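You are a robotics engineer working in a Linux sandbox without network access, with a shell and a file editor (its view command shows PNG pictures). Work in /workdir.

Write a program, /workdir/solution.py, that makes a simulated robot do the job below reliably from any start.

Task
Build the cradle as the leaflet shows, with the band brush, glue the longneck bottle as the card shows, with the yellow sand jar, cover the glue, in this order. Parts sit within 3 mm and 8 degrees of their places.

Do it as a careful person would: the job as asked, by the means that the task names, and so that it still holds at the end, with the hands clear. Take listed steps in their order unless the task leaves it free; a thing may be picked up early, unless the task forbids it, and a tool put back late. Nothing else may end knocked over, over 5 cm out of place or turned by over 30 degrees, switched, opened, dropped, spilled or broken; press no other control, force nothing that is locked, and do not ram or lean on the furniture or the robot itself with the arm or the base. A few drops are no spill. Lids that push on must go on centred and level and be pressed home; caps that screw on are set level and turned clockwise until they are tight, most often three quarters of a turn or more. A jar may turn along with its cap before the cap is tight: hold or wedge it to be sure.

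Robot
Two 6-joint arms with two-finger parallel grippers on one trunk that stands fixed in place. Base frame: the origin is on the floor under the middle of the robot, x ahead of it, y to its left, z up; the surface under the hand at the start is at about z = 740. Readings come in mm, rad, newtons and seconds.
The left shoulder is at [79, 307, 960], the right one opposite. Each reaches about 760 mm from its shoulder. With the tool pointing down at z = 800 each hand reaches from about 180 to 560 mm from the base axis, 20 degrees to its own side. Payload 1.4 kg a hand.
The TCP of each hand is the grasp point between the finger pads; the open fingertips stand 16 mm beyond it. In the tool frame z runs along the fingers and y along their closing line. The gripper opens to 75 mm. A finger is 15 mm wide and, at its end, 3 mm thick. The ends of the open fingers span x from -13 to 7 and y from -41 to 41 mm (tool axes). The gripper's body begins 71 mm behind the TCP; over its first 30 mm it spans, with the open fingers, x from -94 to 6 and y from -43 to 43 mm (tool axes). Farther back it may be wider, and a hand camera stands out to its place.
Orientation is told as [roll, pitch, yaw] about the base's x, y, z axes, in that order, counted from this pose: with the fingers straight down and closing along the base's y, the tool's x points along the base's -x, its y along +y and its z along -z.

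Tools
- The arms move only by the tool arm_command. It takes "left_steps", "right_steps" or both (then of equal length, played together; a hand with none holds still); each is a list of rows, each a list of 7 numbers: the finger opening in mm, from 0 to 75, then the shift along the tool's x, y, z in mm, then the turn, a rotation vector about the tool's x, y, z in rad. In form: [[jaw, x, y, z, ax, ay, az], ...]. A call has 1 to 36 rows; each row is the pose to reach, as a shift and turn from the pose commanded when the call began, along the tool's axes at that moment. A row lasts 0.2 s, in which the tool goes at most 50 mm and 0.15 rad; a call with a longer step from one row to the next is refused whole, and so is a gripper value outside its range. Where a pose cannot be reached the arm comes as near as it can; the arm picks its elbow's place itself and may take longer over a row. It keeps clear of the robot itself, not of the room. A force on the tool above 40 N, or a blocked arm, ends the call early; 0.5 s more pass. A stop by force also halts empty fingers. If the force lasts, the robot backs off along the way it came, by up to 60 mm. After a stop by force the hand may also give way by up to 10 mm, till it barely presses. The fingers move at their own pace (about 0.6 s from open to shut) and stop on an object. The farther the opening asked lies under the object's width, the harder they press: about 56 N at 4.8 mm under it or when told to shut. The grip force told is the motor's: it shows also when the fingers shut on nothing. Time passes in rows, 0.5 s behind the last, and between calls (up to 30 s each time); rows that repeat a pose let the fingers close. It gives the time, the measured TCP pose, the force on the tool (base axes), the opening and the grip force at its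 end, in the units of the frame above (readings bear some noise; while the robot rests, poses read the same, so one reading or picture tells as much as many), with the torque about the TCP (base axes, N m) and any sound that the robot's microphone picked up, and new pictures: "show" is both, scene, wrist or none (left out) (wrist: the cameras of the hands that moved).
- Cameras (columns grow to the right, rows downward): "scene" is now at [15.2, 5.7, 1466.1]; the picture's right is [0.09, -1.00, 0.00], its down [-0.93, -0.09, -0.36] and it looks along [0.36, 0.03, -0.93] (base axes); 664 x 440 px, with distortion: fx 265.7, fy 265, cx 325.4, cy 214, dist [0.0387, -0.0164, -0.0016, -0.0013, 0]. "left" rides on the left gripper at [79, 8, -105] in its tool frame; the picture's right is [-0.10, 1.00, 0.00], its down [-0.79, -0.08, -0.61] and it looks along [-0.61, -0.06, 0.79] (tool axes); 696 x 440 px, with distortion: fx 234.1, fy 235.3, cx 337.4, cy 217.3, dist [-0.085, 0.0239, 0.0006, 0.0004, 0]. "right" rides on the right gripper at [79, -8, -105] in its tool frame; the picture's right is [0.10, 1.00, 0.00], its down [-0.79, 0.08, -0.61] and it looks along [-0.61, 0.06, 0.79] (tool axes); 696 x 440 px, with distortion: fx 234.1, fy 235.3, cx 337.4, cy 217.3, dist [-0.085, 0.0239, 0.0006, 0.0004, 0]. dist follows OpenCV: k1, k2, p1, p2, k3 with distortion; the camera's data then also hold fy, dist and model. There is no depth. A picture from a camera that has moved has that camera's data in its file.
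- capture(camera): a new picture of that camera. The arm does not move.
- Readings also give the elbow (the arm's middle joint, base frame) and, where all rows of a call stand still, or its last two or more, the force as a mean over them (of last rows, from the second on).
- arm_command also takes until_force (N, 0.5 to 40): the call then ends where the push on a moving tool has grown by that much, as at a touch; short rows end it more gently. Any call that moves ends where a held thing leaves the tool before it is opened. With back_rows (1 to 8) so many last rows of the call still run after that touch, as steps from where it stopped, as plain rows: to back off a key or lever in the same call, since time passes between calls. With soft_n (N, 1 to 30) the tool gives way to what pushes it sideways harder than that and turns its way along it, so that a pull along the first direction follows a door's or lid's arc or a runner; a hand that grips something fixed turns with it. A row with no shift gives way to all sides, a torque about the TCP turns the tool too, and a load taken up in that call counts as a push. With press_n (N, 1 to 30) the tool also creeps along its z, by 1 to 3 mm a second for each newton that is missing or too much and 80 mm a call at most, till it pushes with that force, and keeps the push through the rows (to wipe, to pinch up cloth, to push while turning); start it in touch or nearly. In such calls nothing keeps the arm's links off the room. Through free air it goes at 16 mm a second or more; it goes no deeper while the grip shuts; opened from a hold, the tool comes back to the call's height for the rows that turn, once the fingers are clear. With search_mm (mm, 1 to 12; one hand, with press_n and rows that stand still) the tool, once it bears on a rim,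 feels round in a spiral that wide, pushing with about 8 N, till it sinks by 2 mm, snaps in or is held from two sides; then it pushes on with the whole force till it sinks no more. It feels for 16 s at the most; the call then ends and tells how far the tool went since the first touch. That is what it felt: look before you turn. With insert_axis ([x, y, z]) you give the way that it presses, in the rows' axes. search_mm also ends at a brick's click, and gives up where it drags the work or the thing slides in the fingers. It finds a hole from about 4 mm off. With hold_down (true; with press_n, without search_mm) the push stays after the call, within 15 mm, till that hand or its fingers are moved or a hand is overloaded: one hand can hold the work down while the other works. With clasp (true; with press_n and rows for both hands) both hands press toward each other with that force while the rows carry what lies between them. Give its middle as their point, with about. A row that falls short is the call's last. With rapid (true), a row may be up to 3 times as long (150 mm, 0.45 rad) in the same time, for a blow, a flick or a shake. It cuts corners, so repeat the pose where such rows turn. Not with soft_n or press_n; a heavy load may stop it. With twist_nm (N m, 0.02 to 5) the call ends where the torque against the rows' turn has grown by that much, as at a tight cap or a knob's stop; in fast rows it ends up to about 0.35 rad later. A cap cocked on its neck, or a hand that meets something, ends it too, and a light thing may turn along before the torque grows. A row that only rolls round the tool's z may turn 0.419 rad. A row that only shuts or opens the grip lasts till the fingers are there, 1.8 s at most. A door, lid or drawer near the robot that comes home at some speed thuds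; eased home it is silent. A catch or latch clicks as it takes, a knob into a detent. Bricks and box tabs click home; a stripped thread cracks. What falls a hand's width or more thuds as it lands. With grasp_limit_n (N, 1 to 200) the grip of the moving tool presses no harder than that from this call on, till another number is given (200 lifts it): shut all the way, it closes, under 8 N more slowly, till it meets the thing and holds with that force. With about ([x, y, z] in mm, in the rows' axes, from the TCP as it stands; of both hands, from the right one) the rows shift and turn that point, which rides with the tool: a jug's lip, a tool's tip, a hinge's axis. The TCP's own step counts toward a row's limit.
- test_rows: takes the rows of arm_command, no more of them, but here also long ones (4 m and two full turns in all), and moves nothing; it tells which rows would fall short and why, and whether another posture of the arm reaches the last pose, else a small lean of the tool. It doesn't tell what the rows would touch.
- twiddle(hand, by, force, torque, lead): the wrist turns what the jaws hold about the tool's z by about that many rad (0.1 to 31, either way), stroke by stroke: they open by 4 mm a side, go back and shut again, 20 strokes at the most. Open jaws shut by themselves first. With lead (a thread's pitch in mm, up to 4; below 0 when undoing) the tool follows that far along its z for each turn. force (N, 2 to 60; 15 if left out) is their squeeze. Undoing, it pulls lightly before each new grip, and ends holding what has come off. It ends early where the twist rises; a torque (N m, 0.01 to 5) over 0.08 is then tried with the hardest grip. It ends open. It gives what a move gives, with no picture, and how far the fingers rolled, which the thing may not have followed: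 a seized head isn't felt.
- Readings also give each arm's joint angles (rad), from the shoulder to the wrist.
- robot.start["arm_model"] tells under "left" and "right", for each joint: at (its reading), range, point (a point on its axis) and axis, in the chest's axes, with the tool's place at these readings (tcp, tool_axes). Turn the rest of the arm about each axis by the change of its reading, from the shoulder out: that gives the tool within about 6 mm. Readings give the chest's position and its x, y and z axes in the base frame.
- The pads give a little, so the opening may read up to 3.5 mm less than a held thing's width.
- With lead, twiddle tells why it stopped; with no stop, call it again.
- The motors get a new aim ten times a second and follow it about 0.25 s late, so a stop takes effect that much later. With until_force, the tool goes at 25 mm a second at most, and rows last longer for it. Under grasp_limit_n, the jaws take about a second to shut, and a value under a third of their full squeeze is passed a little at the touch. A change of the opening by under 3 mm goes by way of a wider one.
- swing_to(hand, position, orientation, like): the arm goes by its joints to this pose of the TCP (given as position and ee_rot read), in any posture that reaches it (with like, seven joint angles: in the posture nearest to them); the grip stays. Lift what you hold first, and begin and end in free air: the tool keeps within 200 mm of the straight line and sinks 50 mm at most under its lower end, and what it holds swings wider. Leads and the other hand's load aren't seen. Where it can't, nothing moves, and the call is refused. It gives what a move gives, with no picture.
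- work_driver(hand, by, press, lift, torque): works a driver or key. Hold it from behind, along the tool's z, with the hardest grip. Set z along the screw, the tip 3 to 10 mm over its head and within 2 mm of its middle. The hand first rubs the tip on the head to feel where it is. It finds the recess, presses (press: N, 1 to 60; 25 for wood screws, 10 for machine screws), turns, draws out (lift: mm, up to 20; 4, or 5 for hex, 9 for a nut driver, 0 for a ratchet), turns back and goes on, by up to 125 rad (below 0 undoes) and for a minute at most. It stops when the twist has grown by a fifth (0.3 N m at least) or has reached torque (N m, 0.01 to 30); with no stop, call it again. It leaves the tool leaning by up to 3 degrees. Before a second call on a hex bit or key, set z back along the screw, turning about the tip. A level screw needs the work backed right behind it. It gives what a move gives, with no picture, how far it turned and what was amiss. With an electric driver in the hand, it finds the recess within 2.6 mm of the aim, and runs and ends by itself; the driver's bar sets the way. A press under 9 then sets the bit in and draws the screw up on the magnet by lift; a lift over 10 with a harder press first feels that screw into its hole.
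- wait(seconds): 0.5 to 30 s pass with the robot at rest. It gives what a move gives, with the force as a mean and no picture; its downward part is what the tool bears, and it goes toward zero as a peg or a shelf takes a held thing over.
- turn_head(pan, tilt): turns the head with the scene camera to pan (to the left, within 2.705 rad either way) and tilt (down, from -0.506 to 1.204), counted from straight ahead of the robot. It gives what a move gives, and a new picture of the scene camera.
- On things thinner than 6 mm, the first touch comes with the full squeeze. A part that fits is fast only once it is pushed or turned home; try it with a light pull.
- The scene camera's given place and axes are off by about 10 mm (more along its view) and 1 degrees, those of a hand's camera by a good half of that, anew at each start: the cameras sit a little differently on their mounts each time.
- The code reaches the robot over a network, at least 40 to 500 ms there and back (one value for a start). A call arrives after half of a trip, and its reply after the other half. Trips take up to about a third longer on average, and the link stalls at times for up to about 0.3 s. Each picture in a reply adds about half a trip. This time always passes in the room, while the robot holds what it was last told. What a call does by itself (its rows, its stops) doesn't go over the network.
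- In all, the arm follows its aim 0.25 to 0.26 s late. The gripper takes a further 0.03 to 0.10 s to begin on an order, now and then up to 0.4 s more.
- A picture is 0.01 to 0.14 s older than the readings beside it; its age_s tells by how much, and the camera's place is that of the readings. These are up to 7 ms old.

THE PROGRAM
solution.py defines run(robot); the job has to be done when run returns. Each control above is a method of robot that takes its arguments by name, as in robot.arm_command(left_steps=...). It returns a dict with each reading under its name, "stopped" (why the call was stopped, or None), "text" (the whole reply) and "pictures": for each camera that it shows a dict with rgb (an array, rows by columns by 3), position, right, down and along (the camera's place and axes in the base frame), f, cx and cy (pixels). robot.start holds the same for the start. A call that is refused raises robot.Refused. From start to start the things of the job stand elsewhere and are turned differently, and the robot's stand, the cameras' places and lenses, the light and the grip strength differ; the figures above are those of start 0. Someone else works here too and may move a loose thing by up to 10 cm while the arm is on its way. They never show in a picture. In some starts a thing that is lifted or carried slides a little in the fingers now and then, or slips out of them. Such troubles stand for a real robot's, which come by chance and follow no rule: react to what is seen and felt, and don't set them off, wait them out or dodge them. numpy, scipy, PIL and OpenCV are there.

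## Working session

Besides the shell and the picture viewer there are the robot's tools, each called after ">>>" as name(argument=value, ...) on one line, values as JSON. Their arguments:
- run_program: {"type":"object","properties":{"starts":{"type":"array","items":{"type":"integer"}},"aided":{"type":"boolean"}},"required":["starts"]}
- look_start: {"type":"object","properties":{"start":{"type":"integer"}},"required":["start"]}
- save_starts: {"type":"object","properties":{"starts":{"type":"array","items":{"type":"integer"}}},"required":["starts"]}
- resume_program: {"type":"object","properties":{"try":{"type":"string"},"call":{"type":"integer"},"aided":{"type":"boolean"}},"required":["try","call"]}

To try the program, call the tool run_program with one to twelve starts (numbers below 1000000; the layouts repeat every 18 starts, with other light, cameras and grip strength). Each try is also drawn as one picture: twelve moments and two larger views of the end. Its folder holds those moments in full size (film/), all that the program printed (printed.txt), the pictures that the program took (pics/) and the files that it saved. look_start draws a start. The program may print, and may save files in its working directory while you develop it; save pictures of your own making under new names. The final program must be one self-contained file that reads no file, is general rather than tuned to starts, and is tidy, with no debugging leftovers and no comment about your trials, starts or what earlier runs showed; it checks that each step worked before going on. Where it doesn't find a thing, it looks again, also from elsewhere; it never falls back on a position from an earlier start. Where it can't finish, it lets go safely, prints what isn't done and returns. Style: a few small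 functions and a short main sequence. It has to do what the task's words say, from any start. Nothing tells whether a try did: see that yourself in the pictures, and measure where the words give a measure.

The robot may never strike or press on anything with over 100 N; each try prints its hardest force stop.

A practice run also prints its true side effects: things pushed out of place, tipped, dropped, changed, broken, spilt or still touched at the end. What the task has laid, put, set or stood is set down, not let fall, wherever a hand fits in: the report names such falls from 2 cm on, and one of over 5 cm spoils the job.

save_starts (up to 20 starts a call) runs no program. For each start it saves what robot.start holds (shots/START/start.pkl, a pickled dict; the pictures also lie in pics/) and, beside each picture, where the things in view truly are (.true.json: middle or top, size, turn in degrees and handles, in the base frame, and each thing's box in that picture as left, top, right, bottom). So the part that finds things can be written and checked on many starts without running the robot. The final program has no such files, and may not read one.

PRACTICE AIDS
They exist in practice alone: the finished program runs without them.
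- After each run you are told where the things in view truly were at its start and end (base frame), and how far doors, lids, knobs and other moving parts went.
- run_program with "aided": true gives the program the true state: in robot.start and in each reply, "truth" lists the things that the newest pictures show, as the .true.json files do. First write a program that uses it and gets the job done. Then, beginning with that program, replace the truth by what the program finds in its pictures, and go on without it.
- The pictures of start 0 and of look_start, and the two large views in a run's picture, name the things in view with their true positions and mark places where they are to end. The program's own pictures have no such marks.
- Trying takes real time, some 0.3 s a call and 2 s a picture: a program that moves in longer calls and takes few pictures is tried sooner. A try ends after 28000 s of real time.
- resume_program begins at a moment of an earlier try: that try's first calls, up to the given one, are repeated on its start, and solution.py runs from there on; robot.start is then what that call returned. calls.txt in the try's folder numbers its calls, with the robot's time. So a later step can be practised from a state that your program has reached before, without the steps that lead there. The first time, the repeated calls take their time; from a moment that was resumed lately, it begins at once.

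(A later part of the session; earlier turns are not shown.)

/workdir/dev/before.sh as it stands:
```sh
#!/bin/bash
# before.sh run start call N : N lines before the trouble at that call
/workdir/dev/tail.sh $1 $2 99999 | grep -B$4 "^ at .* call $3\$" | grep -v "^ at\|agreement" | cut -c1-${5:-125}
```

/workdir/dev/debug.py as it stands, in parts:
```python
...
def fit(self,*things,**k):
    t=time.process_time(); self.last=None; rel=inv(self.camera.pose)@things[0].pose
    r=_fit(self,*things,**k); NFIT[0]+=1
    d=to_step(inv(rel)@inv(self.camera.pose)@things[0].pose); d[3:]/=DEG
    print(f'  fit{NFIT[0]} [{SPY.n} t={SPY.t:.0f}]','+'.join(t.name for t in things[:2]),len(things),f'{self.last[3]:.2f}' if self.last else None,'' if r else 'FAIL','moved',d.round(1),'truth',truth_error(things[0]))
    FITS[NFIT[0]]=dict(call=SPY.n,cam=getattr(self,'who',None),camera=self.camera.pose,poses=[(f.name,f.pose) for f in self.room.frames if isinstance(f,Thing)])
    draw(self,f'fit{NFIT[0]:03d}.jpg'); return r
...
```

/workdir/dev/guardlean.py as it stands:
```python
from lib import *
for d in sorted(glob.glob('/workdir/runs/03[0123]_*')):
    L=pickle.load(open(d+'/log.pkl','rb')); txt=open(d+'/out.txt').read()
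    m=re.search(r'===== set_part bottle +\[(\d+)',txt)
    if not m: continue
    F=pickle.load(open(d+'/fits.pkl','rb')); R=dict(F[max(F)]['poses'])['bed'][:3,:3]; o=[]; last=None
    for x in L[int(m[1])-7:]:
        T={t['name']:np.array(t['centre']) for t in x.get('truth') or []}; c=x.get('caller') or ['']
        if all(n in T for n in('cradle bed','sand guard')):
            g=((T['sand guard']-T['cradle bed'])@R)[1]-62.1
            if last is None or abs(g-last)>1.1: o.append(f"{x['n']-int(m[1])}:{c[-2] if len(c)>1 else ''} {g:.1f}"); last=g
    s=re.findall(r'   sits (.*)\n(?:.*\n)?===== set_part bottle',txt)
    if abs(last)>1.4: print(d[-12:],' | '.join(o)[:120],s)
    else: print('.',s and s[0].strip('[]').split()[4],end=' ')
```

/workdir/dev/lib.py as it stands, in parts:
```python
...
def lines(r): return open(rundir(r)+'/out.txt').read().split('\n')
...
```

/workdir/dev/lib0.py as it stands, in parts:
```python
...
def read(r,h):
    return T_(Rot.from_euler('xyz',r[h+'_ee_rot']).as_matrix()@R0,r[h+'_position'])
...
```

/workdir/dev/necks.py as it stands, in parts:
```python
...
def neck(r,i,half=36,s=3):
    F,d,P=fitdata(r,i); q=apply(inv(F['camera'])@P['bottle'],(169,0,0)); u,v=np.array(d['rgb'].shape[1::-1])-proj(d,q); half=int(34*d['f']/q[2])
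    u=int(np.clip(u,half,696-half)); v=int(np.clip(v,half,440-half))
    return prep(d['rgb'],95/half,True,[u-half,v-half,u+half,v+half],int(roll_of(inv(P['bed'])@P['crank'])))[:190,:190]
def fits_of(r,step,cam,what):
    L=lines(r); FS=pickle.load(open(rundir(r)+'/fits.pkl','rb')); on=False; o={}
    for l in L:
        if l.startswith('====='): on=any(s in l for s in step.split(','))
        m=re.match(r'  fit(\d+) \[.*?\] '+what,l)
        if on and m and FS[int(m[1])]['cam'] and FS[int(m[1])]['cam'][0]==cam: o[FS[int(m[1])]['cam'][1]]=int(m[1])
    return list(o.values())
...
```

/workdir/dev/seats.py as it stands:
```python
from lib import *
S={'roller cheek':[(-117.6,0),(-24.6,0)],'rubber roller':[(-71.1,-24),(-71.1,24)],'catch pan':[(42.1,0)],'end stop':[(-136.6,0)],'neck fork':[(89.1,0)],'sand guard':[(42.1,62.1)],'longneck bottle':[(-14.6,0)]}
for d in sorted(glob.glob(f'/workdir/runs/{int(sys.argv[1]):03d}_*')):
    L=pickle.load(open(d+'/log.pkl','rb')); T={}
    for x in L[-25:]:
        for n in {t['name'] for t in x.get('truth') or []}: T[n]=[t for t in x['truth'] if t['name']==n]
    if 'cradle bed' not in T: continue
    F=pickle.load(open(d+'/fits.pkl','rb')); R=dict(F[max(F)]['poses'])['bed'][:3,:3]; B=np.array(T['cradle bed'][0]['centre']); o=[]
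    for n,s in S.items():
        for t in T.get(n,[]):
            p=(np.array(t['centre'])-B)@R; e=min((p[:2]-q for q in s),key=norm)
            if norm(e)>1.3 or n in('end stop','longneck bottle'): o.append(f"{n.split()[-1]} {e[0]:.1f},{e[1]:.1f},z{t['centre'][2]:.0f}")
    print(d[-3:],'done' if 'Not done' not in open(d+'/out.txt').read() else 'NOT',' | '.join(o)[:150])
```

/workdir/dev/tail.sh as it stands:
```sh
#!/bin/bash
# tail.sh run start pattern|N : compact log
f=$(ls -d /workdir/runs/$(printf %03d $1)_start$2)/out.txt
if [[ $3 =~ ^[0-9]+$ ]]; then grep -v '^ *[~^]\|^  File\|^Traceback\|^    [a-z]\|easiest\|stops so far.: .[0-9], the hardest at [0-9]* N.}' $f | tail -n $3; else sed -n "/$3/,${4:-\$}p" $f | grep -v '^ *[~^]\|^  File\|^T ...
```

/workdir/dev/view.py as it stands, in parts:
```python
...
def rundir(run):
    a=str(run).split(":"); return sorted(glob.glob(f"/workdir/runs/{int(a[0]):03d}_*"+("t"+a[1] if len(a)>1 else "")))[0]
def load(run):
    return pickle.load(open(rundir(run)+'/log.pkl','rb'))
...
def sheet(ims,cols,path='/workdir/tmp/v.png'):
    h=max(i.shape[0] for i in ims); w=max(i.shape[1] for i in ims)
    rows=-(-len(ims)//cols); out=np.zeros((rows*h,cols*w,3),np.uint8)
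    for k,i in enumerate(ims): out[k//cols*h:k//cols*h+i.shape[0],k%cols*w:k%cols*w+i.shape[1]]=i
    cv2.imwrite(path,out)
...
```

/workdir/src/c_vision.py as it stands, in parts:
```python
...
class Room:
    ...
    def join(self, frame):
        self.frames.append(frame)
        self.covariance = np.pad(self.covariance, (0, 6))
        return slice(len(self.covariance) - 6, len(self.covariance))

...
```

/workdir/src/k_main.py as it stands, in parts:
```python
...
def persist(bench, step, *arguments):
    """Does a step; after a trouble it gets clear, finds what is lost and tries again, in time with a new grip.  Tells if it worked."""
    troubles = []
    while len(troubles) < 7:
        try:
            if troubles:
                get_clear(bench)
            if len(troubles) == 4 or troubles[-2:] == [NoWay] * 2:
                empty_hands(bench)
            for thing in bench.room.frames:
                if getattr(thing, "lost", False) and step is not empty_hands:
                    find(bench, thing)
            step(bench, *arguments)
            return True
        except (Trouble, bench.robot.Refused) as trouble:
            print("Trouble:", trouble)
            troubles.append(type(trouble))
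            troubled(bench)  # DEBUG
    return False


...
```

>>> run_program(starts=[198,201,203,205,206,207,208,209,210,212,214,215], aided=true)

```text
start 198: the program ran to its end; ended at 1779 s after 812 calls; force stops 0; side effects: none; picture: runs/034_start198/film.png
truly, at the start (base frame, mm): cradle bed middle [345.0, 105.0, 748.0], turned -90.0 degrees; roller cheek middle [419.0, 502.0, 767.0], turned -93.0 degrees; roller cheek middle [416.0, 447.0, 767.0], turned -93.0 degrees; rubber roller middle [237.0, 478.0, 762.0], turned -5.0 degrees; rubber roller middle [292.0, 476.0, 762.0], turned -5.0 degrees; end stop middle [413.0, 392.0, 789.0], turned -93.0 degrees; neck fork middle [410.0, 333.0, 780.0], turned -93.0 degrees; catch pan middle [298.0, 345.0, 757.0], turned 120.0 degrees; sand guard middle [340.0, 473.0, 794.0], turned -93.0 degrees; longneck bottle middle [420.0, -193.0, 779.0], turned 111.0 degrees; crank cork middle [363.0, -313.0, 759.0], turned -72.0 degrees; band brush middle [346.0, -154.0, 765.0], turned 91.0 degrees; yellow sand jar middle [211.0, 71.0, 779.0], turned -146.0 degrees; cradle parts tray middle [339.0, 411.0, 761.0], turned -93.0 degrees; bottle and brush tray middle [392.0, -196.0, 761.0], turned -89.0 degrees; glue jar middle [210.0, -257.0, 787.0], turned 96.0 degrees
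truly, at the end (base frame, mm): cradle bed middle [314.0, 100.0, 748.0], turned 58.0 degrees; roller cheek middle [251.0, 0.0, 767.0], turned -122.0 degrees; roller cheek middle [302.0, 79.0, 767.0], turned -122.0 degrees; rubber roller middle [256.0, 53.0, 776.0], turned 149.0 degrees; rubber roller middle [298.0, 27.0, 776.0], turned -32.0 degrees; end stop middle [241.0, -16.0, 789.0], turned -122.0 degrees; neck fork middle [362.0, 175.0, 780.0], turned -122.0 degrees; catch pan middle [336.0, 135.0, 757.0], turned -122.0 degrees; sand guard middle [284.0, 168.0, 794.0], turned -123.0 degrees; longneck bottle middle [307.0, 87.0, 809.0], turned -32.0 degrees; crank cork middle [384.0, 200.0, 798.0], turned -33.0 degrees; band brush middle [345.0, -150.0, 765.0], turned 91.0 degrees; yellow sand jar middle [243.0, -84.0, 779.0], turned -86.0 degrees; cradle parts tray middle [339.0, 411.0, 761.0], turned -93.0 degrees; glue jar middle [210.0, -257.0, 787.0], turned 96.0 degrees; bottle and brush tray middle [391.0, -196.0, 761.0], turned -89.0 degrees

start 201: the program ran to its end; ended at 1663 s after 767 calls; force stops 0; side effects: none; picture: runs/034_start201/film.png
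truly, at the start (base frame, mm): cradle bed middle [345.0, 55.0, 748.0], turned -90.0 degrees; roller cheek middle [409.0, 476.0, 767.0], turned -90.0 degrees; roller cheek middle [409.0, 421.0, 767.0], turned -90.0 degrees; rubber roller middle [229.0, 441.0, 762.0], turned -85.0 degrees; rubber roller middle [284.0, 442.0, 762.0], turned -85.0 degrees; end stop middle [410.0, 366.0, 789.0], turned -90.0 degrees; neck fork middle [410.0, 306.0, 780.0], turned -90.0 degrees; catch pan middle [210.0, 132.0, 751.0], turned -19.0 degrees; sand guard middle [332.0, 442.0, 794.0], turned -90.0 degrees; longneck bottle middle [442.0, -252.0, 779.0], turned 115.0 degrees; crank cork middle [330.0, -379.0, 756.0], turned 10.0 degrees; band brush middle [367.0, -216.0, 765.0], turned 94.0 degrees; yellow sand jar middle [279.0, -207.0, 779.0], turned 163.0 degrees; cradle parts tray middle [335.0, 380.0, 761.0], turned -90.0 degrees; glue jar middle [231.0, -332.0, 787.0], turned 67.0 degrees; bottle and brush tray middle [414.0, -255.0, 761.0], turned -86.0 degrees
truly, at the end (base frame, mm): cradle bed middle [336.0, 55.0, 748.0], turned 60.0 degrees; roller cheek middle [277.0, -47.0, 767.0], turned -120.0 degrees; roller cheek middle [324.0, 34.0, 767.0], turned -120.0 degrees; rubber roller middle [279.0, 6.0, 776.0], turned 150.0 degrees; rubber roller middle [322.0, -18.0, 776.0], turned 150.0 degrees; end stop middle [267.0, -63.0, 789.0], turned -120.0 degrees; neck fork middle [380.0, 133.0, 780.0], turned -120.0 degrees; catch pan middle [357.0, 92.0, 757.0], turned -119.0 degrees; sand guard middle [303.0, 123.0, 794.0], turned -120.0 degrees; longneck bottle middle [329.0, 43.0, 809.0], turned -30.0 degrees; crank cork middle [391.0, 165.0, 819.0], turned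 150.0 degrees; band brush middle [366.0, -213.0, 765.0], turned 93.0 degrees; yellow sand jar middle [269.0, -150.0, 779.0], turned -70.0 degrees; glue jar middle [231.0, -332.0, 787.0], turned 67.0 degrees; cradle parts tray middle [335.0, 380.0, 761.0], turned -90.0 degrees; bottle and brush tray middle [414.0, -256.0, 761.0], turned -86.0 degrees

start 203: the program ran to its end; ended at 1680 s after 818 calls; force stops 0; side effects: none; picture: runs/034_start203/film.png
truly, at the start (base frame, mm): cradle bed middle [387.0, 42.0, 748.0], turned 87.0 degrees; roller cheek middle [489.0, 447.0, 767.0], turned -87.0 degrees; roller cheek middle [492.0, 392.0, 767.0], turned -87.0 degrees; rubber roller middle [311.0, 406.0, 762.0], turned -48.0 degrees; rubber roller middle [366.0, 408.0, 762.0], turned -48.0 degrees; end stop middle [494.0, 337.0, 789.0], turned -87.0 degrees; neck fork middle [497.0, 277.0, 780.0], turned -87.0 degrees; catch pan middle [350.0, 278.0, 757.0], turned -87.0 degrees; sand guard middle [414.0, 411.0, 794.0], turned -87.0 degrees; longneck bottle middle [543.0, -253.0, 779.0], turned 106.0 degrees; crank cork middle [355.0, -425.0, 751.0], turned 106.0 degrees; band brush middle [470.0, -213.0, 765.0], turned 90.0 degrees; yellow sand jar middle [387.0, -176.0, 779.0], turned 75.0 degrees; cradle parts tray middle [418.0, 349.0, 761.0], turned -87.0 degrees; glue jar middle [315.0, -280.0, 787.0], turned 110.0 degrees; bottle and brush tray middle [515.0, -255.0, 761.0], turned -90.0 degrees
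truly, at the end (base frame, mm): cradle bed middle [369.0, 26.0, 748.0], turned 56.0 degrees; roller cheek middle [302.0, -71.0, 767.0], turned -124.0 degrees; roller cheek middle [355.0, 6.0, 767.0], turned -124.0 degrees; rubber roller middle [308.0, -19.0, 776.0], turned 146.0 degrees; rubber roller middle [348.0, -46.0, 776.0], turned 146.0 degrees; end stop middle [291.0, -86.0, 789.0], turned -124.0 degrees; neck fork middle [419.0, 100.0, 780.0], turned -124.0 degrees; catch pan middle [393.0, 61.0, 757.0], turned 55.0 degrees; sand guard middle [341.0, 96.0, 794.0], turned -125.0 degrees; longneck bottle middle [360.0, 14.0, 809.0], turned -34.0 degrees; crank cork middle [427.0, 135.0, 809.0], turned 146.0 degrees; band brush middle [470.0, -207.0, 765.0], turned 90.0 degrees; yellow sand jar middle [353.0, -403.0, 779.0], turned 42.0 degrees; glue jar middle [315.0, -280.0, 787.0], turned 110.0 degrees; cradle parts tray middle [418.0, 349.0, 761.0], turned -87.0 degrees; bottle and brush tray middle [514.0, -255.0, 761.0], turned -90.0 degrees

start 205: the program ran to its end; ended at 1560 s after 752 calls; force stops 0; side effects: none; picture: runs/034_start205/film.png
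truly, at the start (base frame, mm): cradle bed middle [495.0, 5.0, 748.0], turned -90.0 degrees; roller cheek middle [569.0, 427.0, 767.0], turned -87.0 degrees; roller cheek middle [572.0, 372.0, 767.0], turned -87.0 degrees; rubber roller middle [391.0, 386.0, 762.0], turned -64.0 degrees; rubber roller middle [446.0, 388.0, 762.0], turned -64.0 degrees; end stop middle [574.0, 317.0, 789.0], turned -87.0 degrees; neck fork middle [577.0, 257.0, 780.0], turned -87.0 degrees; catch pan middle [459.0, 266.0, 757.0], turned -102.0 degrees; sand guard middle [494.0, 390.0, 794.0], turned -87.0 degrees; longneck bottle middle [580.0, -327.0, 779.0], turned 106.0 degrees; crank cork middle [618.0, -130.0, 751.0], turned 62.0 degrees; band brush middle [507.0, -287.0, 765.0], turned 90.0 degrees; yellow sand jar middle [360.0, -198.0, 779.0], turned -64.0 degrees; cradle parts tray middle [499.0, 328.0, 761.0], turned -87.0 degrees; glue jar middle [389.0, -383.0, 787.0], turned 62.0 degrees
truly, at the end (base frame, mm): cradle bed middle [443.0, -7.0, 748.0], turned 66.0 degrees; roller cheek middle [395.0, -114.0, 767.0], turned -114.0 degrees; roller cheek middle [433.0, -29.0, 767.0], turned -114.0 degrees; rubber roller middle [392.0, -61.0, 776.0], turned -24.0 degrees; end stop middle [387.0, -131.0, 789.0], turned -114.0 degrees; neck fork middle [479.0, 75.0, 780.0], turned -114.0 degrees; catch pan middle [459.0, 32.0, 757.0], turned -114.0 degrees; sand guard middle [403.0, 57.0, 794.0], turned 66.0 degrees; longneck bottle middle [436.0, -21.0, 809.0], turned -24.0 degrees; crank cork middle [500.0, 101.0, 801.0], turned -24.0 degrees; band brush middle [505.0, -282.0, 765.0], turned 90.0 degrees; yellow sand jar middle [360.0, -197.0, 779.0], turned -64.0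 degrees; glue jar middle [389.0, -383.0, 787.0], turned 62.0 degrees; cradle parts tray middle [499.0, 328.0, 761.0], turned -87.0 degrees; bottle and brush tray middle [550.0, -329.0, 761.0], turned -90.0 degrees

start 206: the program ran to its end; ended at 1951 s after 787 calls; force stops 0; side effects: none; picture: runs/034_start206/film.png
truly, at the start (base frame, mm): cradle bed middle [480.0, -145.0, 748.0], turned -70.0 degrees; roller cheek middle [494.0, 281.0, 767.0], turned -91.0 degrees; roller cheek middle [493.0, 226.0, 767.0], turned -91.0 degrees; rubber roller middle [313.0, 252.0, 762.0], turned -52.0 degrees; rubber roller middle [368.0, 251.0, 762.0], turned -52.0 degrees; end stop middle [492.0, 171.0, 789.0], turned -91.0 degrees; neck fork middle [490.0, 111.0, 780.0], turned -91.0 degrees; catch pan middle [344.0, 121.0, 757.0], turned -91.0 degrees; sand guard middle [416.0, 250.0, 794.0], turned -91.0 degrees; longneck bottle middle [543.0, -453.0, 779.0], turned 106.0 degrees; crank cork middle [323.0, -432.0, 751.0], turned 11.0 degrees; band brush middle [470.0, -413.0, 765.0], turned 90.0 degrees; yellow sand jar middle [313.0, -168.0, 779.0], turned -53.0 degrees; cradle parts tray middle [417.0, 188.0, 761.0], turned -91.0 degrees; glue jar middle [369.0, -522.0, 787.0], turned 96.0 degrees; bottle and brush tray middle [515.0, -455.0, 761.0], turned -90.0 degrees
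truly, at the end (base frame, mm): cradle bed middle [400.0, -118.0, 748.0], turned 62.0 degrees; roller cheek middle [344.0, -222.0, 767.0], turned -118.0 degrees; roller cheek middle [388.0, -140.0, 767.0], turned -118.0 degrees; rubber roller middle [344.0, -170.0, 776.0], turned 152.0 degrees; end stop middle [335.0, -239.0, 789.0], turned -118.0 degrees; neck fork middle [442.0, -40.0, 780.0], turned -118.0 degrees; catch pan middle [420.0, -82.0, 757.0], turned -118.0 degrees; sand guard middle [365.0, -52.0, 794.0], turned 61.0 degrees; longneck bottle middle [392.0, -131.0, 809.0], turned 152.0 degrees; crank cork middle [467.0, -16.0, 804.0], turned -28.0 degrees; band brush middle [469.0, -408.0, 765.0], turned 90.0 degrees; yellow sand jar middle [358.0, -336.0, 779.0], turned -121.0 degrees; glue jar middle [369.0, -522.0, 787.0], turned 96.0 degrees; cradle parts tray middle [417.0, 188.0, 761.0], turned -91.0 degrees; bottle and brush tray middle [514.0, -455.0, 761.0], turned -90.0 degrees

start 207: the program ran to its end; ended at 1856 s after 840 calls; force stops 0; side effects: none; picture: runs/034_start207/film.png
truly, at the start (base frame, mm): cradle bed middle [495.0, 105.0, 748.0], turned -90.0 degrees; roller cheek middle [557.0, 524.0, 767.0], turned -92.0 degrees; roller cheek middle [555.0, 469.0, 767.0], turned -92.0 degrees; rubber roller middle [376.0, 498.0, 762.0], turned -68.0 degrees; rubber roller middle [431.0, 496.0, 762.0], turned -68.0 degrees; end stop middle [553.0, 414.0, 789.0], turned -92.0 degrees; neck fork middle [551.0, 354.0, 780.0], turned -92.0 degrees; catch pan middle [426.0, 384.0, 757.0], turned 93.0 degrees; sand guard middle [479.0, 494.0, 794.0], turned -92.0 degrees; longneck bottle middle [602.0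, -205.0, 779.0], turned 107.0 degrees; crank cork middle [621.0, -25.0, 751.0], turned -64.0 degrees; band brush middle [529.0, -166.0, 765.0], turned 91.0 degrees; yellow sand jar middle [404.0, -148.0, 779.0], turned 58.0 degrees; glue jar middle [403.0, -302.0, 787.0], turned 99.0 degrees; cradle parts tray middle [479.0, 432.0, 761.0], turned -92.0 degrees; bottle and brush tray middle [575.0, -208.0, 761.0], turned -89.0 degrees
truly, at the end (base frame, mm): cradle bed middle [420.0, 74.0, 748.0], turned 65.0 degrees; roller cheek middle [371.0, -34.0, 767.0], turned -115.0 degrees; roller cheek middle [410.0, 52.0, 767.0], turned -115.0 degrees; rubber roller middle [369.0, 19.0, 776.0], turned -24.0 degrees; rubber roller middle [413.0, -1.0, 776.0], turned 156.0 degrees; end stop middle [363.0, -50.0, 789.0], turned -114.0 degrees; neck fork middle [457.0, 155.0, 780.0], turned -114.0 degrees; catch pan middle [437.0, 112.0, 757.0], turned 65.0 degrees; sand guard middle [381.0, 138.0, 794.0], turned 66.0 degrees; longneck bottle middle [414.0, 61.0, 809.0], turned -24.0 degrees; crank cork middle [473.0, 185.0, 797.0], turned -25.0 degrees; band brush middle [528.0, -161.0, 765.0], turned 91.0 degrees; yellow sand jar middle [419.0, -180.0, 779.0], turned -136.0 degrees; glue jar middle [403.0, -302.0, 787.0], turned 99.0 degrees; cradle parts tray middle [478.0, 431.0, 761.0], turned -92.0 degrees

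start 208: the program ran to its end; ended at 1719 s after 752 calls; force stops 0; side effects: none; picture: runs/034_start208/film.png
truly, at the start (base frame, mm): cradle bed middle [480.0, 117.0, 748.0], turned -176.0 degrees; roller cheek middle [541.0, 472.0, 767.0], turned -90.0 degrees; roller cheek middle [541.0, 417.0, 767.0], turned -90.0 degrees; rubber roller middle [361.0, 439.0, 762.0], turned -71.0 degrees; rubber roller middle [416.0, 439.0, 762.0], turned -71.0 degrees; end stop middle [541.0, 362.0, 789.0], turned -90.0 degrees; neck fork middle [541.0, 302.0, 780.0], turned -90.0 degrees; catch pan middle [434.0, 313.0, 757.0], turned 11.0 degrees; sand guard middle [464.0, 439.0, 794.0], turned -90.0 degrees; longneck bottle middle [586.0, -255.0, 779.0], turned 109.0 degrees; crank cork middle [481.0, -364.0, 766.0], turned 97.0 degrees; band brush middle [513.0, -213.0, 765.0], turned 89.0 degrees; yellow sand jar middle [347.0, -18.0, 779.0], turned 16.0 degrees; cradle parts tray middle [466.0, 377.0, 761.0], turned -90.0 degrees; glue jar middle [411.0, -293.0, 787.0], turned 82.0 degrees; bottle and brush tray middle [558.0, -256.0, 761.0], turned -91.0 degrees
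truly, at the end (base frame, mm): cradle bed middle [439.0, 33.0, 748.0], turned 62.0 degrees; roller cheek middle [383.0, -71.0, 767.0], turned -118.0 degrees; roller cheek middle [427.0, 12.0, 767.0], turned -118.0 degrees; rubber roller middle [384.0, -18.0, 776.0], turned -28.0 degrees; rubber roller middle [427.0, -40.0, 776.0], turned 152.0 degrees; end stop middle [374.0, -87.0, 789.0], turned -118.0 degrees; neck fork middle [481.0, 112.0, 780.0], turned -118.0 degrees; catch pan middle [458.0, 71.0, 757.0], turned 62.0 degrees; sand guard middle [404.0, 99.0, 794.0], turned -118.0 degrees; longneck bottle middle [432.0, 21.0, 809.0], turned -28.0 degrees; crank cork middle [489.0, 146.0, 817.0], turned 152.0 degrees; band brush middle [512.0, -209.0, 765.0], turned 88.0 degrees; yellow sand jar middle [420.0, -421.0, 779.0], turned 128.0 degrees; glue jar middle [411.0, -293.0, 787.0], turned 82.0 degrees; cradle parts tray middle [467.0, 377.0, 761.0], turned -90.0 degrees

start 209: the program ran to its end; ended at 1606 s after 730 calls; force stops 0; side effects: none; picture: runs/034_start209/film.png
truly, at the start (base frame, mm): cradle bed middle [495.0, 55.0, 748.0], turned -90.0 degrees; roller cheek middle [546.0, 489.0, 767.0], turned -82.0 degrees; roller cheek middle [554.0, 435.0, 767.0], turned -82.0 degrees; rubber roller middle [372.0, 432.0, 762.0], turned -43.0 degrees; rubber roller middle [427.0, 440.0, 762.0], turned -43.0 degrees; end stop middle [561.0, 380.0, 789.0], turned -82.0 degrees; neck fork middle [569.0, 321.0, 780.0], turned -82.0 degrees; catch pan middle [423.0, 308.0, 757.0], turned -82.0 degrees; sand guard middle [475.0, 446.0, 794.0], turned -82.0 degrees; longneck bottle middle [582.0, -252.0, 779.0],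 turned 110.0 degrees; crank cork middle [508.0, -367.0, 759.0], turned -129.0 degrees; band brush middle [510.0, -210.0, 765.0], turned 89.0 degrees; yellow sand jar middle [396.0, -244.0, 779.0], turned -125.0 degrees; cradle parts tray middle [485.0, 385.0, 761.0], turned -82.0 degrees; glue jar middle [404.0, -354.0, 787.0], turned 78.0 degrees; bottle and brush tray middle [554.0, -253.0, 761.0], turned -91.0 degrees
truly, at the end (base frame, mm): cradle bed middle [442.0, 33.0, 748.0], turned 62.0 degrees; roller cheek middle [387.0, -72.0, 767.0], turned -118.0 degrees; roller cheek middle [431.0, 11.0, 767.0], turned -118.0 degrees; rubber roller middle [387.0, -18.0, 776.0], turned -28.0 degrees; rubber roller middle [430.0, -42.0, 776.0], turned 152.0 degrees; end stop middle [378.0, -88.0, 789.0], turned -118.0 degrees; neck fork middle [484.0, 111.0, 780.0], turned -118.0 degrees; catch pan middle [462.0, 69.0, 757.0], turned -118.0 degrees; sand guard middle [407.0, 98.0, 794.0], turned -118.0 degrees; longneck bottle middle [435.0, 20.0, 809.0], turned -28.0 degrees; crank cork middle [505.0, 138.0, 798.0], turned -28.0 degrees; band brush middle [510.0, -208.0, 765.0], turned 89.0 degrees; yellow sand jar middle [399.0, -246.0, 779.0], turned -136.0 degrees; glue jar middle [404.0, -354.0, 787.0], turned 78.0 degrees; cradle parts tray middle [485.0, 385.0, 761.0], turned -82.0 degrees

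start 210: the program ran to its end; ended at 1892 s after 771 calls; force stops 0; side effects: none; picture: runs/034_start210/film.png
truly, at the start (base frame, mm): cradle bed middle [495.0, 55.0, 748.0], turned -90.0 degrees; roller cheek middle [548.0, 465.0, 767.0], turned -92.0 degrees; roller cheek middle [545.0, 410.0, 767.0], turned -92.0 degrees; rubber roller middle [366.0, 439.0, 762.0], turned -53.0 degrees; rubber roller middle [421.0, 437.0, 762.0], turned -53.0 degrees; end stop middle [543.0, 355.0, 789.0], turned -92.0 degrees; neck fork middle [541.0, 295.0, 780.0], turned -92.0 degrees; catch pan middle [394.0, 308.0, 757.0], turned -92.0 degrees; sand guard middle [469.0, 435.0, 794.0], turned -92.0 degrees; longneck bottle middle [584.0, -256.0, 779.0], turned 108.0 degrees; crank cork middle [360.0, -66.0, 751.0], turned 151.0 degrees; band brush middle [510.0, -218.0, 765.0], turned 92.0 degrees; yellow sand jar middle [410.0, -163.0, 779.0], turned 38.0 degrees; glue jar middle [398.0, -285.0, 787.0], turned 121.0 degrees; cradle parts tray middle [469.0, 373.0, 761.0], turned -92.0 degrees; bottle and brush tray middle [557.0, -259.0, 761.0], turned -88.0 degrees
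truly, at the end (base frame, mm): cradle bed middle [433.0, 36.0, 748.0], turned 66.0 degrees; roller cheek middle [384.0, -71.0, 767.0], turned -114.0 degrees; roller cheek middle [423.0, 14.0, 767.0], turned -114.0 degrees; rubber roller middle [382.0, -18.0, 776.0], turned 156.0 degrees; rubber roller middle [426.0, -38.0, 776.0], turned -24.0 degrees; end stop middle [377.0, -88.0, 789.0], turned -114.0 degrees; neck fork middle [469.0, 118.0, 780.0], turned -114.0 degrees; catch pan middle [449.0, 75.0, 757.0], turned 66.0 degrees; sand guard middle [394.0, 100.0, 794.0], turned 65.0 degrees; longneck bottle middle [427.0, 24.0, 809.0], turned -24.0 degrees; crank cork middle [478.0, 151.0, 797.0], turned 157.0 degrees; band brush middle [507.0, -214.0, 765.0], turned 92.0 degrees; yellow sand jar middle [416.0, -395.0, 779.0], turned -170.0 degrees; glue jar middle [398.0, -285.0, 787.0], turned 121.0 degrees; cradle parts tray middle [469.0, 372.0, 761.0], turned -92.0 degrees

start 212: the program ran to its end; ended at 1753 s after 739 calls; force stops 0; side effects: none; picture: runs/034_start212/film.png
truly, at the start (base frame, mm): cradle bed middle [486.0, -5.0, 748.0], turned -22.0 degrees; roller cheek middle [563.0, 380.0, 767.0], turned -85.0 degrees; roller cheek middle [568.0, 325.0, 767.0], turned -85.0 degrees; rubber roller middle [387.0, 332.0, 762.0], turned -46.0 degrees; rubber roller middle [441.0, 337.0, 762.0], turned -46.0 degrees; end stop middle [572.0, 270.0, 789.0], turned -85.0 degrees; neck fork middle [577.0, 211.0, 780.0], turned -85.0 degrees; catch pan middle [430.0, 206.0, 757.0], turned -85.0 degrees; sand guard middle [489.0, 341.0, 794.0], turned -85.0 degrees; longneck bottle middle [590.0, -288.0, 779.0],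 turned 105.0 degrees; crank cork middle [430.0, -460.0, 751.0], turned 96.0 degrees; band brush middle [518.0, -246.0, 765.0], turned 89.0 degrees; yellow sand jar middle [390.0, -270.0, 779.0], turned 152.0 degrees; glue jar middle [411.0, -370.0, 787.0], turned 87.0 degrees; cradle parts tray middle [496.0, 279.0, 761.0], turned -85.0 degrees; bottle and brush tray middle [562.0, -289.0, 761.0], turned -91.0 degrees
truly, at the end (base frame, mm): cradle bed middle [429.0, -49.0, 748.0], turned 61.0 degrees; roller cheek middle [373.0, -152.0, 767.0], turned -119.0 degrees; roller cheek middle [418.0, -70.0, 767.0], turned -119.0 degrees; rubber roller middle [374.0, -98.0, 776.0], turned 151.0 degrees; rubber roller middle [417.0, -122.0, 776.0], turned 151.0 degrees; end stop middle [363.0, -168.0, 789.0], turned -119.0 degrees; neck fork middle [473.0, 29.0, 780.0], turned -119.0 degrees; catch pan middle [450.0, -12.0, 757.0], turned -119.0 degrees; sand guard middle [396.0, 18.0, 794.0], turned 61.0 degrees; longneck bottle middle [423.0, -61.0, 809.0], turned -30.0 degrees; crank cork middle [489.0, 60.0, 821.0], turned 150.0 degrees; band brush middle [517.0, -243.0, 765.0], turned 89.0 degrees; yellow sand jar middle [416.0, -488.0, 779.0], turned 121.0 degrees; glue jar middle [411.0, -370.0, 787.0], turned 87.0 degrees; cradle parts tray middle [496.0, 279.0, 761.0], turned -85.0 degrees

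start 214: the program ran to its end; ended at 1380 s after 558 calls; force stops 0; side effects: none; picture: runs/034_start214/film.png
truly, at the start (base frame, mm): cradle bed middle [321.0, 59.0, 748.0], turned -172.0 degrees; roller cheek middle [399.0, 443.0, 767.0], turned -89.0 degrees; roller cheek middle [400.0, 388.0, 767.0], turned -89.0 degrees; rubber roller middle [220.0, 408.0, 762.0], turned -53.0 degrees; rubber roller middle [275.0, 409.0, 762.0], turned -53.0 degrees; end stop middle [400.0, 333.0, 789.0], turned -89.0 degrees; neck fork middle [401.0, 273.0, 780.0], turned -89.0 degrees; catch pan middle [247.0, 292.0, 757.0], turned 110.0 degrees; sand guard middle [323.0, 409.0, 794.0], turned -89.0 degrees; longneck bottle middle [445.0, -243.0, 779.0], turned 106.0 degrees; crank cork middle [312.0, -428.0, 751.0], turned 94.0 degrees; band brush middle [372.0, -203.0, 765.0], turned 90.0 degrees; yellow sand jar middle [276.0, -169.0, 779.0], turned 71.0 degrees; cradle parts tray middle [325.0, 347.0, 761.0], turned -89.0 degrees; glue jar middle [223.0, -299.0, 787.0], turned 75.0 degrees; bottle and brush tray middle [417.0, -245.0, 761.0], turned -90.0 degrees
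truly, at the end (base frame, mm): cradle bed middle [322.0, 30.0, 748.0], turned 58.0 degrees; roller cheek middle [259.0, -70.0, 767.0], turned -122.0 degrees; roller cheek middle [309.0, 9.0, 767.0], turned -122.0 degrees; rubber roller middle [262.0, -18.0, 776.0], turned 148.0 degrees; rubber roller middle [304.0, -44.0, 776.0], turned 148.0 degrees; end stop middle [247.0, -88.0, 789.0], turned -122.0 degrees; neck fork middle [370.0, 105.0, 780.0], turned -123.0 degrees; catch pan middle [344.0, 65.0, 757.0], turned 57.0 degrees; sand guard middle [292.0, 99.0, 794.0], turned 58.0 degrees; longneck bottle middle [311.0, 13.0, 809.0], turned 147.0 degrees; crank cork middle [385.0, 128.0, 821.0], turned -31.0 degrees; band brush middle [287.0, -213.0, 750.0], turned 28.0 degrees; yellow sand jar middle [276.0, -169.0, 779.0], turned 71.0 degrees; glue jar middle [224.0, -304.0, 787.0], turned 73.0 degrees; cradle parts tray middle [325.0, 348.0, 761.0], turned -89.0 degrees; bottle and brush tray middle [416.0, -245.0, 761.0], turned -90.0 degrees

start 215: the program ran to its end; ended at 1987 s after 745 calls; force stops 0; side effects: none; picture: runs/034_start215/film.png
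truly, at the start (base frame, mm): cradle bed middle [395.0, 55.0, 748.0], turned -90.0 degrees; roller cheek middle [444.0, 483.0, 767.0], turned -89.0 degrees; roller cheek middle [445.0, 428.0, 767.0], turned -89.0 degrees; rubber roller middle [265.0, 446.0, 762.0], turned -50.0 degrees; rubber roller middle [320.0, 448.0, 762.0], turned -50.0 degrees; end stop middle [446.0, 373.0, 789.0], turned -89.0 degrees; neck fork middle [448.0, 313.0, 780.0], turned -89.0 degrees; catch pan middle [301.0, 317.0, 757.0], turned -89.0 degrees; sand guard middle [368.0, 449.0, 794.0], turned -89.0 degrees; longneck bottle middle [493.0, -253.0, 779.0], turned 111.0 degrees; crank cork middle [367.0, -203.0, 752.0], turned -38.0 degrees; band brush middle [420.0, -213.0, 765.0], turned 90.0 degrees; yellow sand jar middle [276.0, -247.0, 779.0], turned -137.0 degrees; cradle parts tray middle [371.0, 387.0, 761.0], turned -89.0 degrees; glue jar middle [277.0, -344.0, 787.0], turned 104.0 degrees; bottle and brush tray middle [465.0, -255.0, 761.0], turned -90.0 degrees
truly, at the end (base frame, mm): cradle bed middle [361.0, 52.0, 748.0], turned 58.0 degrees; roller cheek middle [298.0, -47.0, 767.0], turned -122.0 degrees; roller cheek middle [348.0, 32.0, 767.0], turned -122.0 degrees; rubber roller middle [302.0, 5.0, 776.0], turned -33.0 degrees; rubber roller middle [344.0, -20.0, 776.0], turned -32.0 degrees; end stop middle [288.0, -63.0, 789.0], turned -122.0 degrees; neck fork middle [409.0, 128.0, 780.0], turned -122.0 degrees; catch pan middle [384.0, 87.0, 757.0], turned 58.0 degrees; sand guard middle [334.0, 119.0, 794.0], turned -122.0 degrees; longneck bottle middle [353.0, 40.0, 809.0], turned -32.0 degrees; crank cork middle [433.0, 152.0, 800.0], turned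 -32.0 degrees; band brush middle [421.0, -210.0, 765.0], turned 90.0 degrees; yellow sand jar middle [274.0, -249.0, 779.0], turned -138.0 degrees; glue jar middle [277.0, -344.0, 787.0], turned 104.0 degrees; cradle parts tray middle [371.0, 387.0, 761.0], turned -89.0 degrees; bottle and brush tray middle [465.0, -256.0, 761.0], turned -90.0 degrees
```

```bash
cd /workdir; for d in runs/034_*; do echo "# ${d: -3}" $(grep -A1 "^Trouble\|^Not done\|^END\|Error" $d/out.txt | grep "^Trouble\|^Not done\|^END\|Error\|^   at" | sed "s/   at \[\(.*\)\] call/\1/; s/'//g; s/Trouble: //" | cut -c1-130 | tr '\n' '|'); done; cd dev; python3 seats.py 34; cat necks.py
```

```text
# 198 a place is out of the right arms reach|pour_sand:2086, slide:738, <genexpr>:738, straight:732 712|found no way to pour the sand|pour_sand:2062, easiest:927 725|END calls 812 t 1779.2 cpu 171 wall 83|
# 201 the pan did not go home|set_part:1737 206|the guard leans in its slot|set_part:1746 322|END calls 767 t 1662.7 cpu 170 wall 69|
# 203 the cheek did not go home|set_part:1737 72|the bottle is not where it should be|set_part:1743 351|found no way to grip the bottle where it is|set_part:1732, fetch:1272, pick_up:1255, grasp:1167, approach:1161, easiest:927 363|the bottle lies where no hand can pick it up|set_part:1732, fetch:1272, pick_up:1254 369|END calls 818 t 1680.4 cpu 165 wall 71|
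# 205 found no way to grip the crank where it is|set_crank:1806, plug_in:1779, fetch:1275, hand_over:1243, grasp:1167, approach:1161, easiest:927 357|the crank had to be laid down for a better grip|set_crank:1806, plug_in:1779, fetch:1278 375|END calls 752 t 1559.5 cpu 171 wall 71|
# 206 the guard is not where it should be|set_part:1732, fetch:1272, pick_up:1255, grasp:1180 314|the crank had to be laid down for a better grip|set_crank:1806, plug_in:1779, fetch:1278 405|END calls 787 t 1950.3 cpu 180 wall 77|
# 207 the bed is not where it should be|set_bed:2136, move_bed:1647, fetch:1272, pick_up:1255, grasp:1180 33|the guard leans in its slot|set_part:1746 330|the guard leans in its slot|set_part:1746 364|END calls 840 t 1855.8 cpu 179 wall 78|
# 208 the crank is not where it should be|set_crank:1808 412|END calls 752 t 1718.9 cpu 158 wall 71|
# 209 the pan is not where it should be|set_part:1732, fetch:1272, pick_up:1255, grasp:1180 195|END calls 730 t 1606.3 cpu 133 wall 69|
# 210 the pan did not go home|set_part:1737 240|END calls 771 t 1891.7 cpu 138 wall 73|
# 212 END calls 739 t 1753.3 cpu 138 wall 83|
# 214 the cheek did not go home|set_part:1737 79|stopped in row 1 (left hand): the held thing left the tool; the commanded pose is now the measured one|set_part:1733, bring:1301, travel:899, follow:723 272|stopped in row 13 (right hand): the held thing left the tool; the commanded pose is now the measured one|set_part:1733, bring:1301, travel:899, follow:723 358|found no way to grip the bottle where it is|set_part:1732, fetch:1272, pick_up:1255, grasp:1167, approach:1161, easiest:927 370|the bottle lies where no hand can pick it up|set_part:1732, fetch:1272, pick_up:1254 376|the bottle is not where it should be|set_part:1743 416|the brush is not where it should be|glue_band:2006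, glue_part:1978, fetch:1272, pick_up:1255, grasp:1192 521|the brush lies where no hand can pick it up|glue_band:2002, fetch:1272, pick_up:1254 534|the brush lies where no hand can pick it up|glue_band:2002, fetch:1272, pick_up:1254 542|the brush lies where no hand can pick it up|glue_band:2002, fetch:1272, pick_up:1254 550|the brush lies where no hand can pick it up|glue_band:2002, fetch:1272, pick_up:1254 558|Not done: aborted|END calls 558 t 1379.4 cpu 148 wall 37|
# 215 the crank had to be laid down for a better grip|set_crank:1806, plug_in:1779, fetch:1278 358|END calls 745 t 1986.9 cpu 215 wall 77|
198 done roller 0.9,-1.7,z776 | stop -0.5,-0.8,z789 | bottle -0.1,-1.1,z809
201 done stop -0.1,1.0,z789 | bottle 0.7,0.1,z809
203 done cheek -0.3,2.6,z767 | roller -0.1,2.2,z776 | roller -0.6,2.0,z776 | stop 0.1,3.6,z789 | bottle -0.4,1.1,z809
205 done roller 1.1,0.9,z776 | stop 0.5,1.3,z789 | bottle -1.1,0.8,z809
206 done roller -1.3,0.8,z776 | stop -0.8,0.1,z789 | bottle -0.8,1.1,z809
207 done stop 0.0,0.9,z789 | bottle 0.2,0.1,z809
208 done roller 1.3,-0.5,z776 | pan 0.4,1.6,z757 | stop 0.1,-0.5,z789 | bottle 0.7,0.4,z809
209 done pan -0.9,-1.0,z757 | stop -0.3,0.5,z789 | bottle -0.2,0.3,z809
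210 done cheek -0.1,1.7,z767 | roller 1.1,0.9,z776 | stop 0.5,1.3,z789 | bottle 1.2,0.7,z809
212 done roller 1.7,0.9,z776 | stop 0.5,1.1,z789 | fork 0.4,-1.3,z780 | guard 0.9,-1.0,z794 | bottle 1.1,-0.4,z809
214 NOT roller -1.5,1.2,z776 | stop -3.3,0.6,z789 | bottle -5.7,0.3,z809
215 done stop 0.2,0.6,z789 | guard -0.0,-3.3,z794 | bottle -0.1,0.6,z809
"python3 dev/necks.py run:start step cam [every]"
exec(open('/workdir/dev/lib.py').read())
def neck(r,i,half=36,s=3):
    F,d,P=fitdata(r,i); q=apply(inv(F['camera'])@P['bottle'],(169,0,0)); u,v=np.array(d['rgb'].shape[1::-1])-proj(d,q); half=int(34*d['f']/q[2])
    u=int(np.clip(u,half,696-half)); v=int(np.clip(v,half,440-half))
    return prep(d['rgb'],95/half,True,[u-half,v-half,u+half,v+half],int(roll_of(inv(P['bed'])@P['crank'])))[:190,:190]
def fits_of(r,step,cam,what):
    L=lines(r); FS=pickle.load(open(rundir(r)+'/fits.pkl','rb')); on=False; o={}
    for l in L:
        if l.startswith('====='): on=any(s in l for s in step.split(','))
        m=re.match(r'  fit(\d+) \[.*?\] '+what,l)
        if on and m and FS[int(m[1])]['cam'] and FS[int(m[1])]['cam'][0]==cam: o[FS[int(m[1])]['cam'][1]]=int(m[1])
    return list(o.values())
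if __name__=='__main__':
    ims=[]
    for r in sys.argv[1].split(','):
        I=fits_of(r,sys.argv[2],sys.argv[3],{'left':'crank','right':'sand jar'}[sys.argv[3]]); print(I); ims+=[neck(r,i) for i in I]
    sheet(ims,int(sys.argv[4]))
```

```bash
cd /workdir; dev/before.sh 34 214 521 400 130 | sed -n '/===== glue_band/,$p' | head -24; cd dev; python3 - <<'E'
from lib import *
L=load('34:214'); last=None
for x in L[505:535]:
    T={t['name']:t for t in x.get('truth') or []}; o=[(T[n]['centre'],T[n].get('yaw')) for n in('band brush','glue jar') if n in T]
    if o!=last: print(x['n'],(x.get('caller') or [''])[-3:],x['right_position'],x['right_gripper_width'],o); last=o
I=[int(m[1]) for l in lines('34:214') if (m:=re.match(r'  fit(\d+) \[(\d+).*?\] brush',l)) and 505<int(m[2])<535]; print(I)
E
python3 guardlean.py 2>/dev/null >/dev/null; sed -i 's/03\[0123\]_/034_/' guardlean.py; python3 guardlean.py
```

```text
===== glue_band [508] cpu 141 wall 33.2
 fit474 [511] bed+cheek 13 0.51 [-6.8 3.9 9.8 -0.1 0.2 0.2] T [4.3 6.1 0.1]
 fit475 [511] leaflet 1 1.00 [-1.6 0 2.8 -0.1 -0.1 0.3] T 
 fit476 [511] card 1 0.99 [-0.6 0.9 1.7 -0.2 0 0.1] T 
 fit477 [513] brush+bottle tray 2 0.40 [1.7 0.9 -0.6 0 -0.2 0 ] T [-76.8 -0.4 -15.2]
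 fit478 [513] brush 1 0.06 FAIL [0 0 0 0 0 -0.] T [-76.8 -0.4 -15.2]
 fit479 [513] brush 1 0.50 [-1.6 -28.7 0.6 0.1 0.1 -2.1] T [-48.2 -2.2 -15.8]
 fit480 [513] brush 1 0.35 [7.7 -26.4 -0.1 0 -1.1 -5.9] T [-50.4 7.1 -15.1]
 grip right brush 7.6 [-4.73 0 2.72] [-0.42 0 -0.91] [-0.91 0 0.42]
 fit481 [515] brush 1 0.40 [-1.7 -1.4 -0.5 -0.1 -1.1 0.3] T [-48.1 -3 -15.1]
 fit482 [517] brush 1 0.24 FAIL [0 0 0 0 0 0.] T [-42.1 -18 -8.1]
 short [2.56 -0.17 -2.79]
 short [2.59 -0.23 -2.78]
Trouble: the brush is not where it should be
505 ['let_go', 'slide', 'follow'] [254.6, -70.7, 853.8] 72.4 [([288.0, -205.0, 750.0], 12.0), ([223.0, -299.0, 787.0], 75.0)]
516 ['grasp', 'slide', 'follow'] [344.8, -193.0, 772.9] 23.8 [([294.0, -220.0, 757.0], 30.0), ([223.0, -299.0, 787.0], 75.0)]
520 ['grasp', 'trim', 'follow'] [345.8, -194.8, 773.0] 23.8 [([294.0, -220.0, 757.0], 31.0), ([223.0, -299.0, 787.0], 75.0)]
521 ['grasp', 'grip', 'rest'] [348.7, -192.8, 775.6] 0.0 [([294.0, -220.0, 763.0], 33.0), ([224.0, -304.0, 787.0], 73.0)]
524 ['persist', 'get_clear', 'rest'] [350.2, -193.9, 774.8] 0.0 [([295.0, -220.0, 763.0], 33.0), ([224.0, -304.0, 787.0], 73.0)]
526 ['persist', 'get_clear', 'let_go'] [353.6, -193.1, 776.7] 13.0 [([289.0, -216.0, 754.0], 28.0), ([224.0, -304.0, 787.0], 73.0)]
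527 ['let_go', 'slide', 'follow'] [352.7, -213.8, 817.7] 13.0 [([287.0, -213.0, 750.0], 28.0), ([224.0, -304.0, 787.0], 73.0)]
[477, 478, 479, 480, 481, 482, 483, 484]
. -0.11 . 0.01 . 0.11 . 0.24 . 0.36 . 0.13 . 0.16 . -0.03 . 0. . 0.4 . 0.24 034_start215 -7:release -2.0 | 38:slide -3.3 ['[ 0.08  0.06 -0.25 -0.9  -0.72 -0.44]']
```

```bash
cd /workdir/dev; python3 - <<'E'
__name__='x'
exec(open('necks.py').read())
ims=[]
for s in (198,201,203,205,206,207,208,209,210,212,215):
    r=f'34:{s}'; I=fits_of(r,'pour_sand','right','sand jar')[-8:]
    ims+=[cv2.resize(neck(r,i),(150,150),interpolation=cv2.INTER_AREA) for i in I]
    print(s,' '.join(f'{float(a):.0f}:{float(b):.2f}' for a,b in re.findall(r'   sand ([\d.]+) ([\d.e-]+)',open(rundir(r)+'/out.txt').read())))
sheet(ims,8)
E
```

```text
198 112:0.00 114:0.00 115:0.01 117:0.08 118:0.15 120:0.25 122:0.42 124:0.53 126:0.61 129:0.72 130:0.77
201 112:0.07 114:0.12 116:0.25 117:0.39 120:0.48 122:0.57 124:0.59 127:0.67
203 112:0.00 114:0.00 115:0.04 117:0.04 118:0.19 120:0.27 121:0.38 123:0.53 125:0.55 126:0.62 128:0.66 130:0.64
205 112:0.11 114:0.22 116:0.25 117:0.37 120:0.56 122:0.63 124:0.69 127:0.75
206 112:0.00 114:0.01 115:0.09 117:0.09 118:0.33 120:0.54 122:0.69 125:0.74 127:0.77 130:0.76
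207 112:0.04 114:0.20 115:0.34 117:0.42 119:0.52 121:0.60 123:0.61 126:0.68 128:0.69
208 112:0.00 114:0.20 115:0.28 117:0.34 119:0.43 121:0.51 123:0.60 126:0.62 128:0.66
209 112:0.01 114:0.10 115:0.38 117:0.42 119:0.46 121:0.52 123:0.58 126:0.68 128:0.74
210 112:0.01 114:0.18 115:0.21 117:0.29 119:0.42 121:0.51 123:0.60 126:0.70 128:0.72
212 112:0.14 114:0.14 116:0.16 117:0.27 120:0.35 122:0.42 124:0.42 127:0.51
215 112:0.00 114:0.00 115:0.00 117:0.00 118:0.04 119:0.32 121:0.34 122:0.39 124:0.43 125:0.47 127:0.51 128:0.56 130:0.58
```

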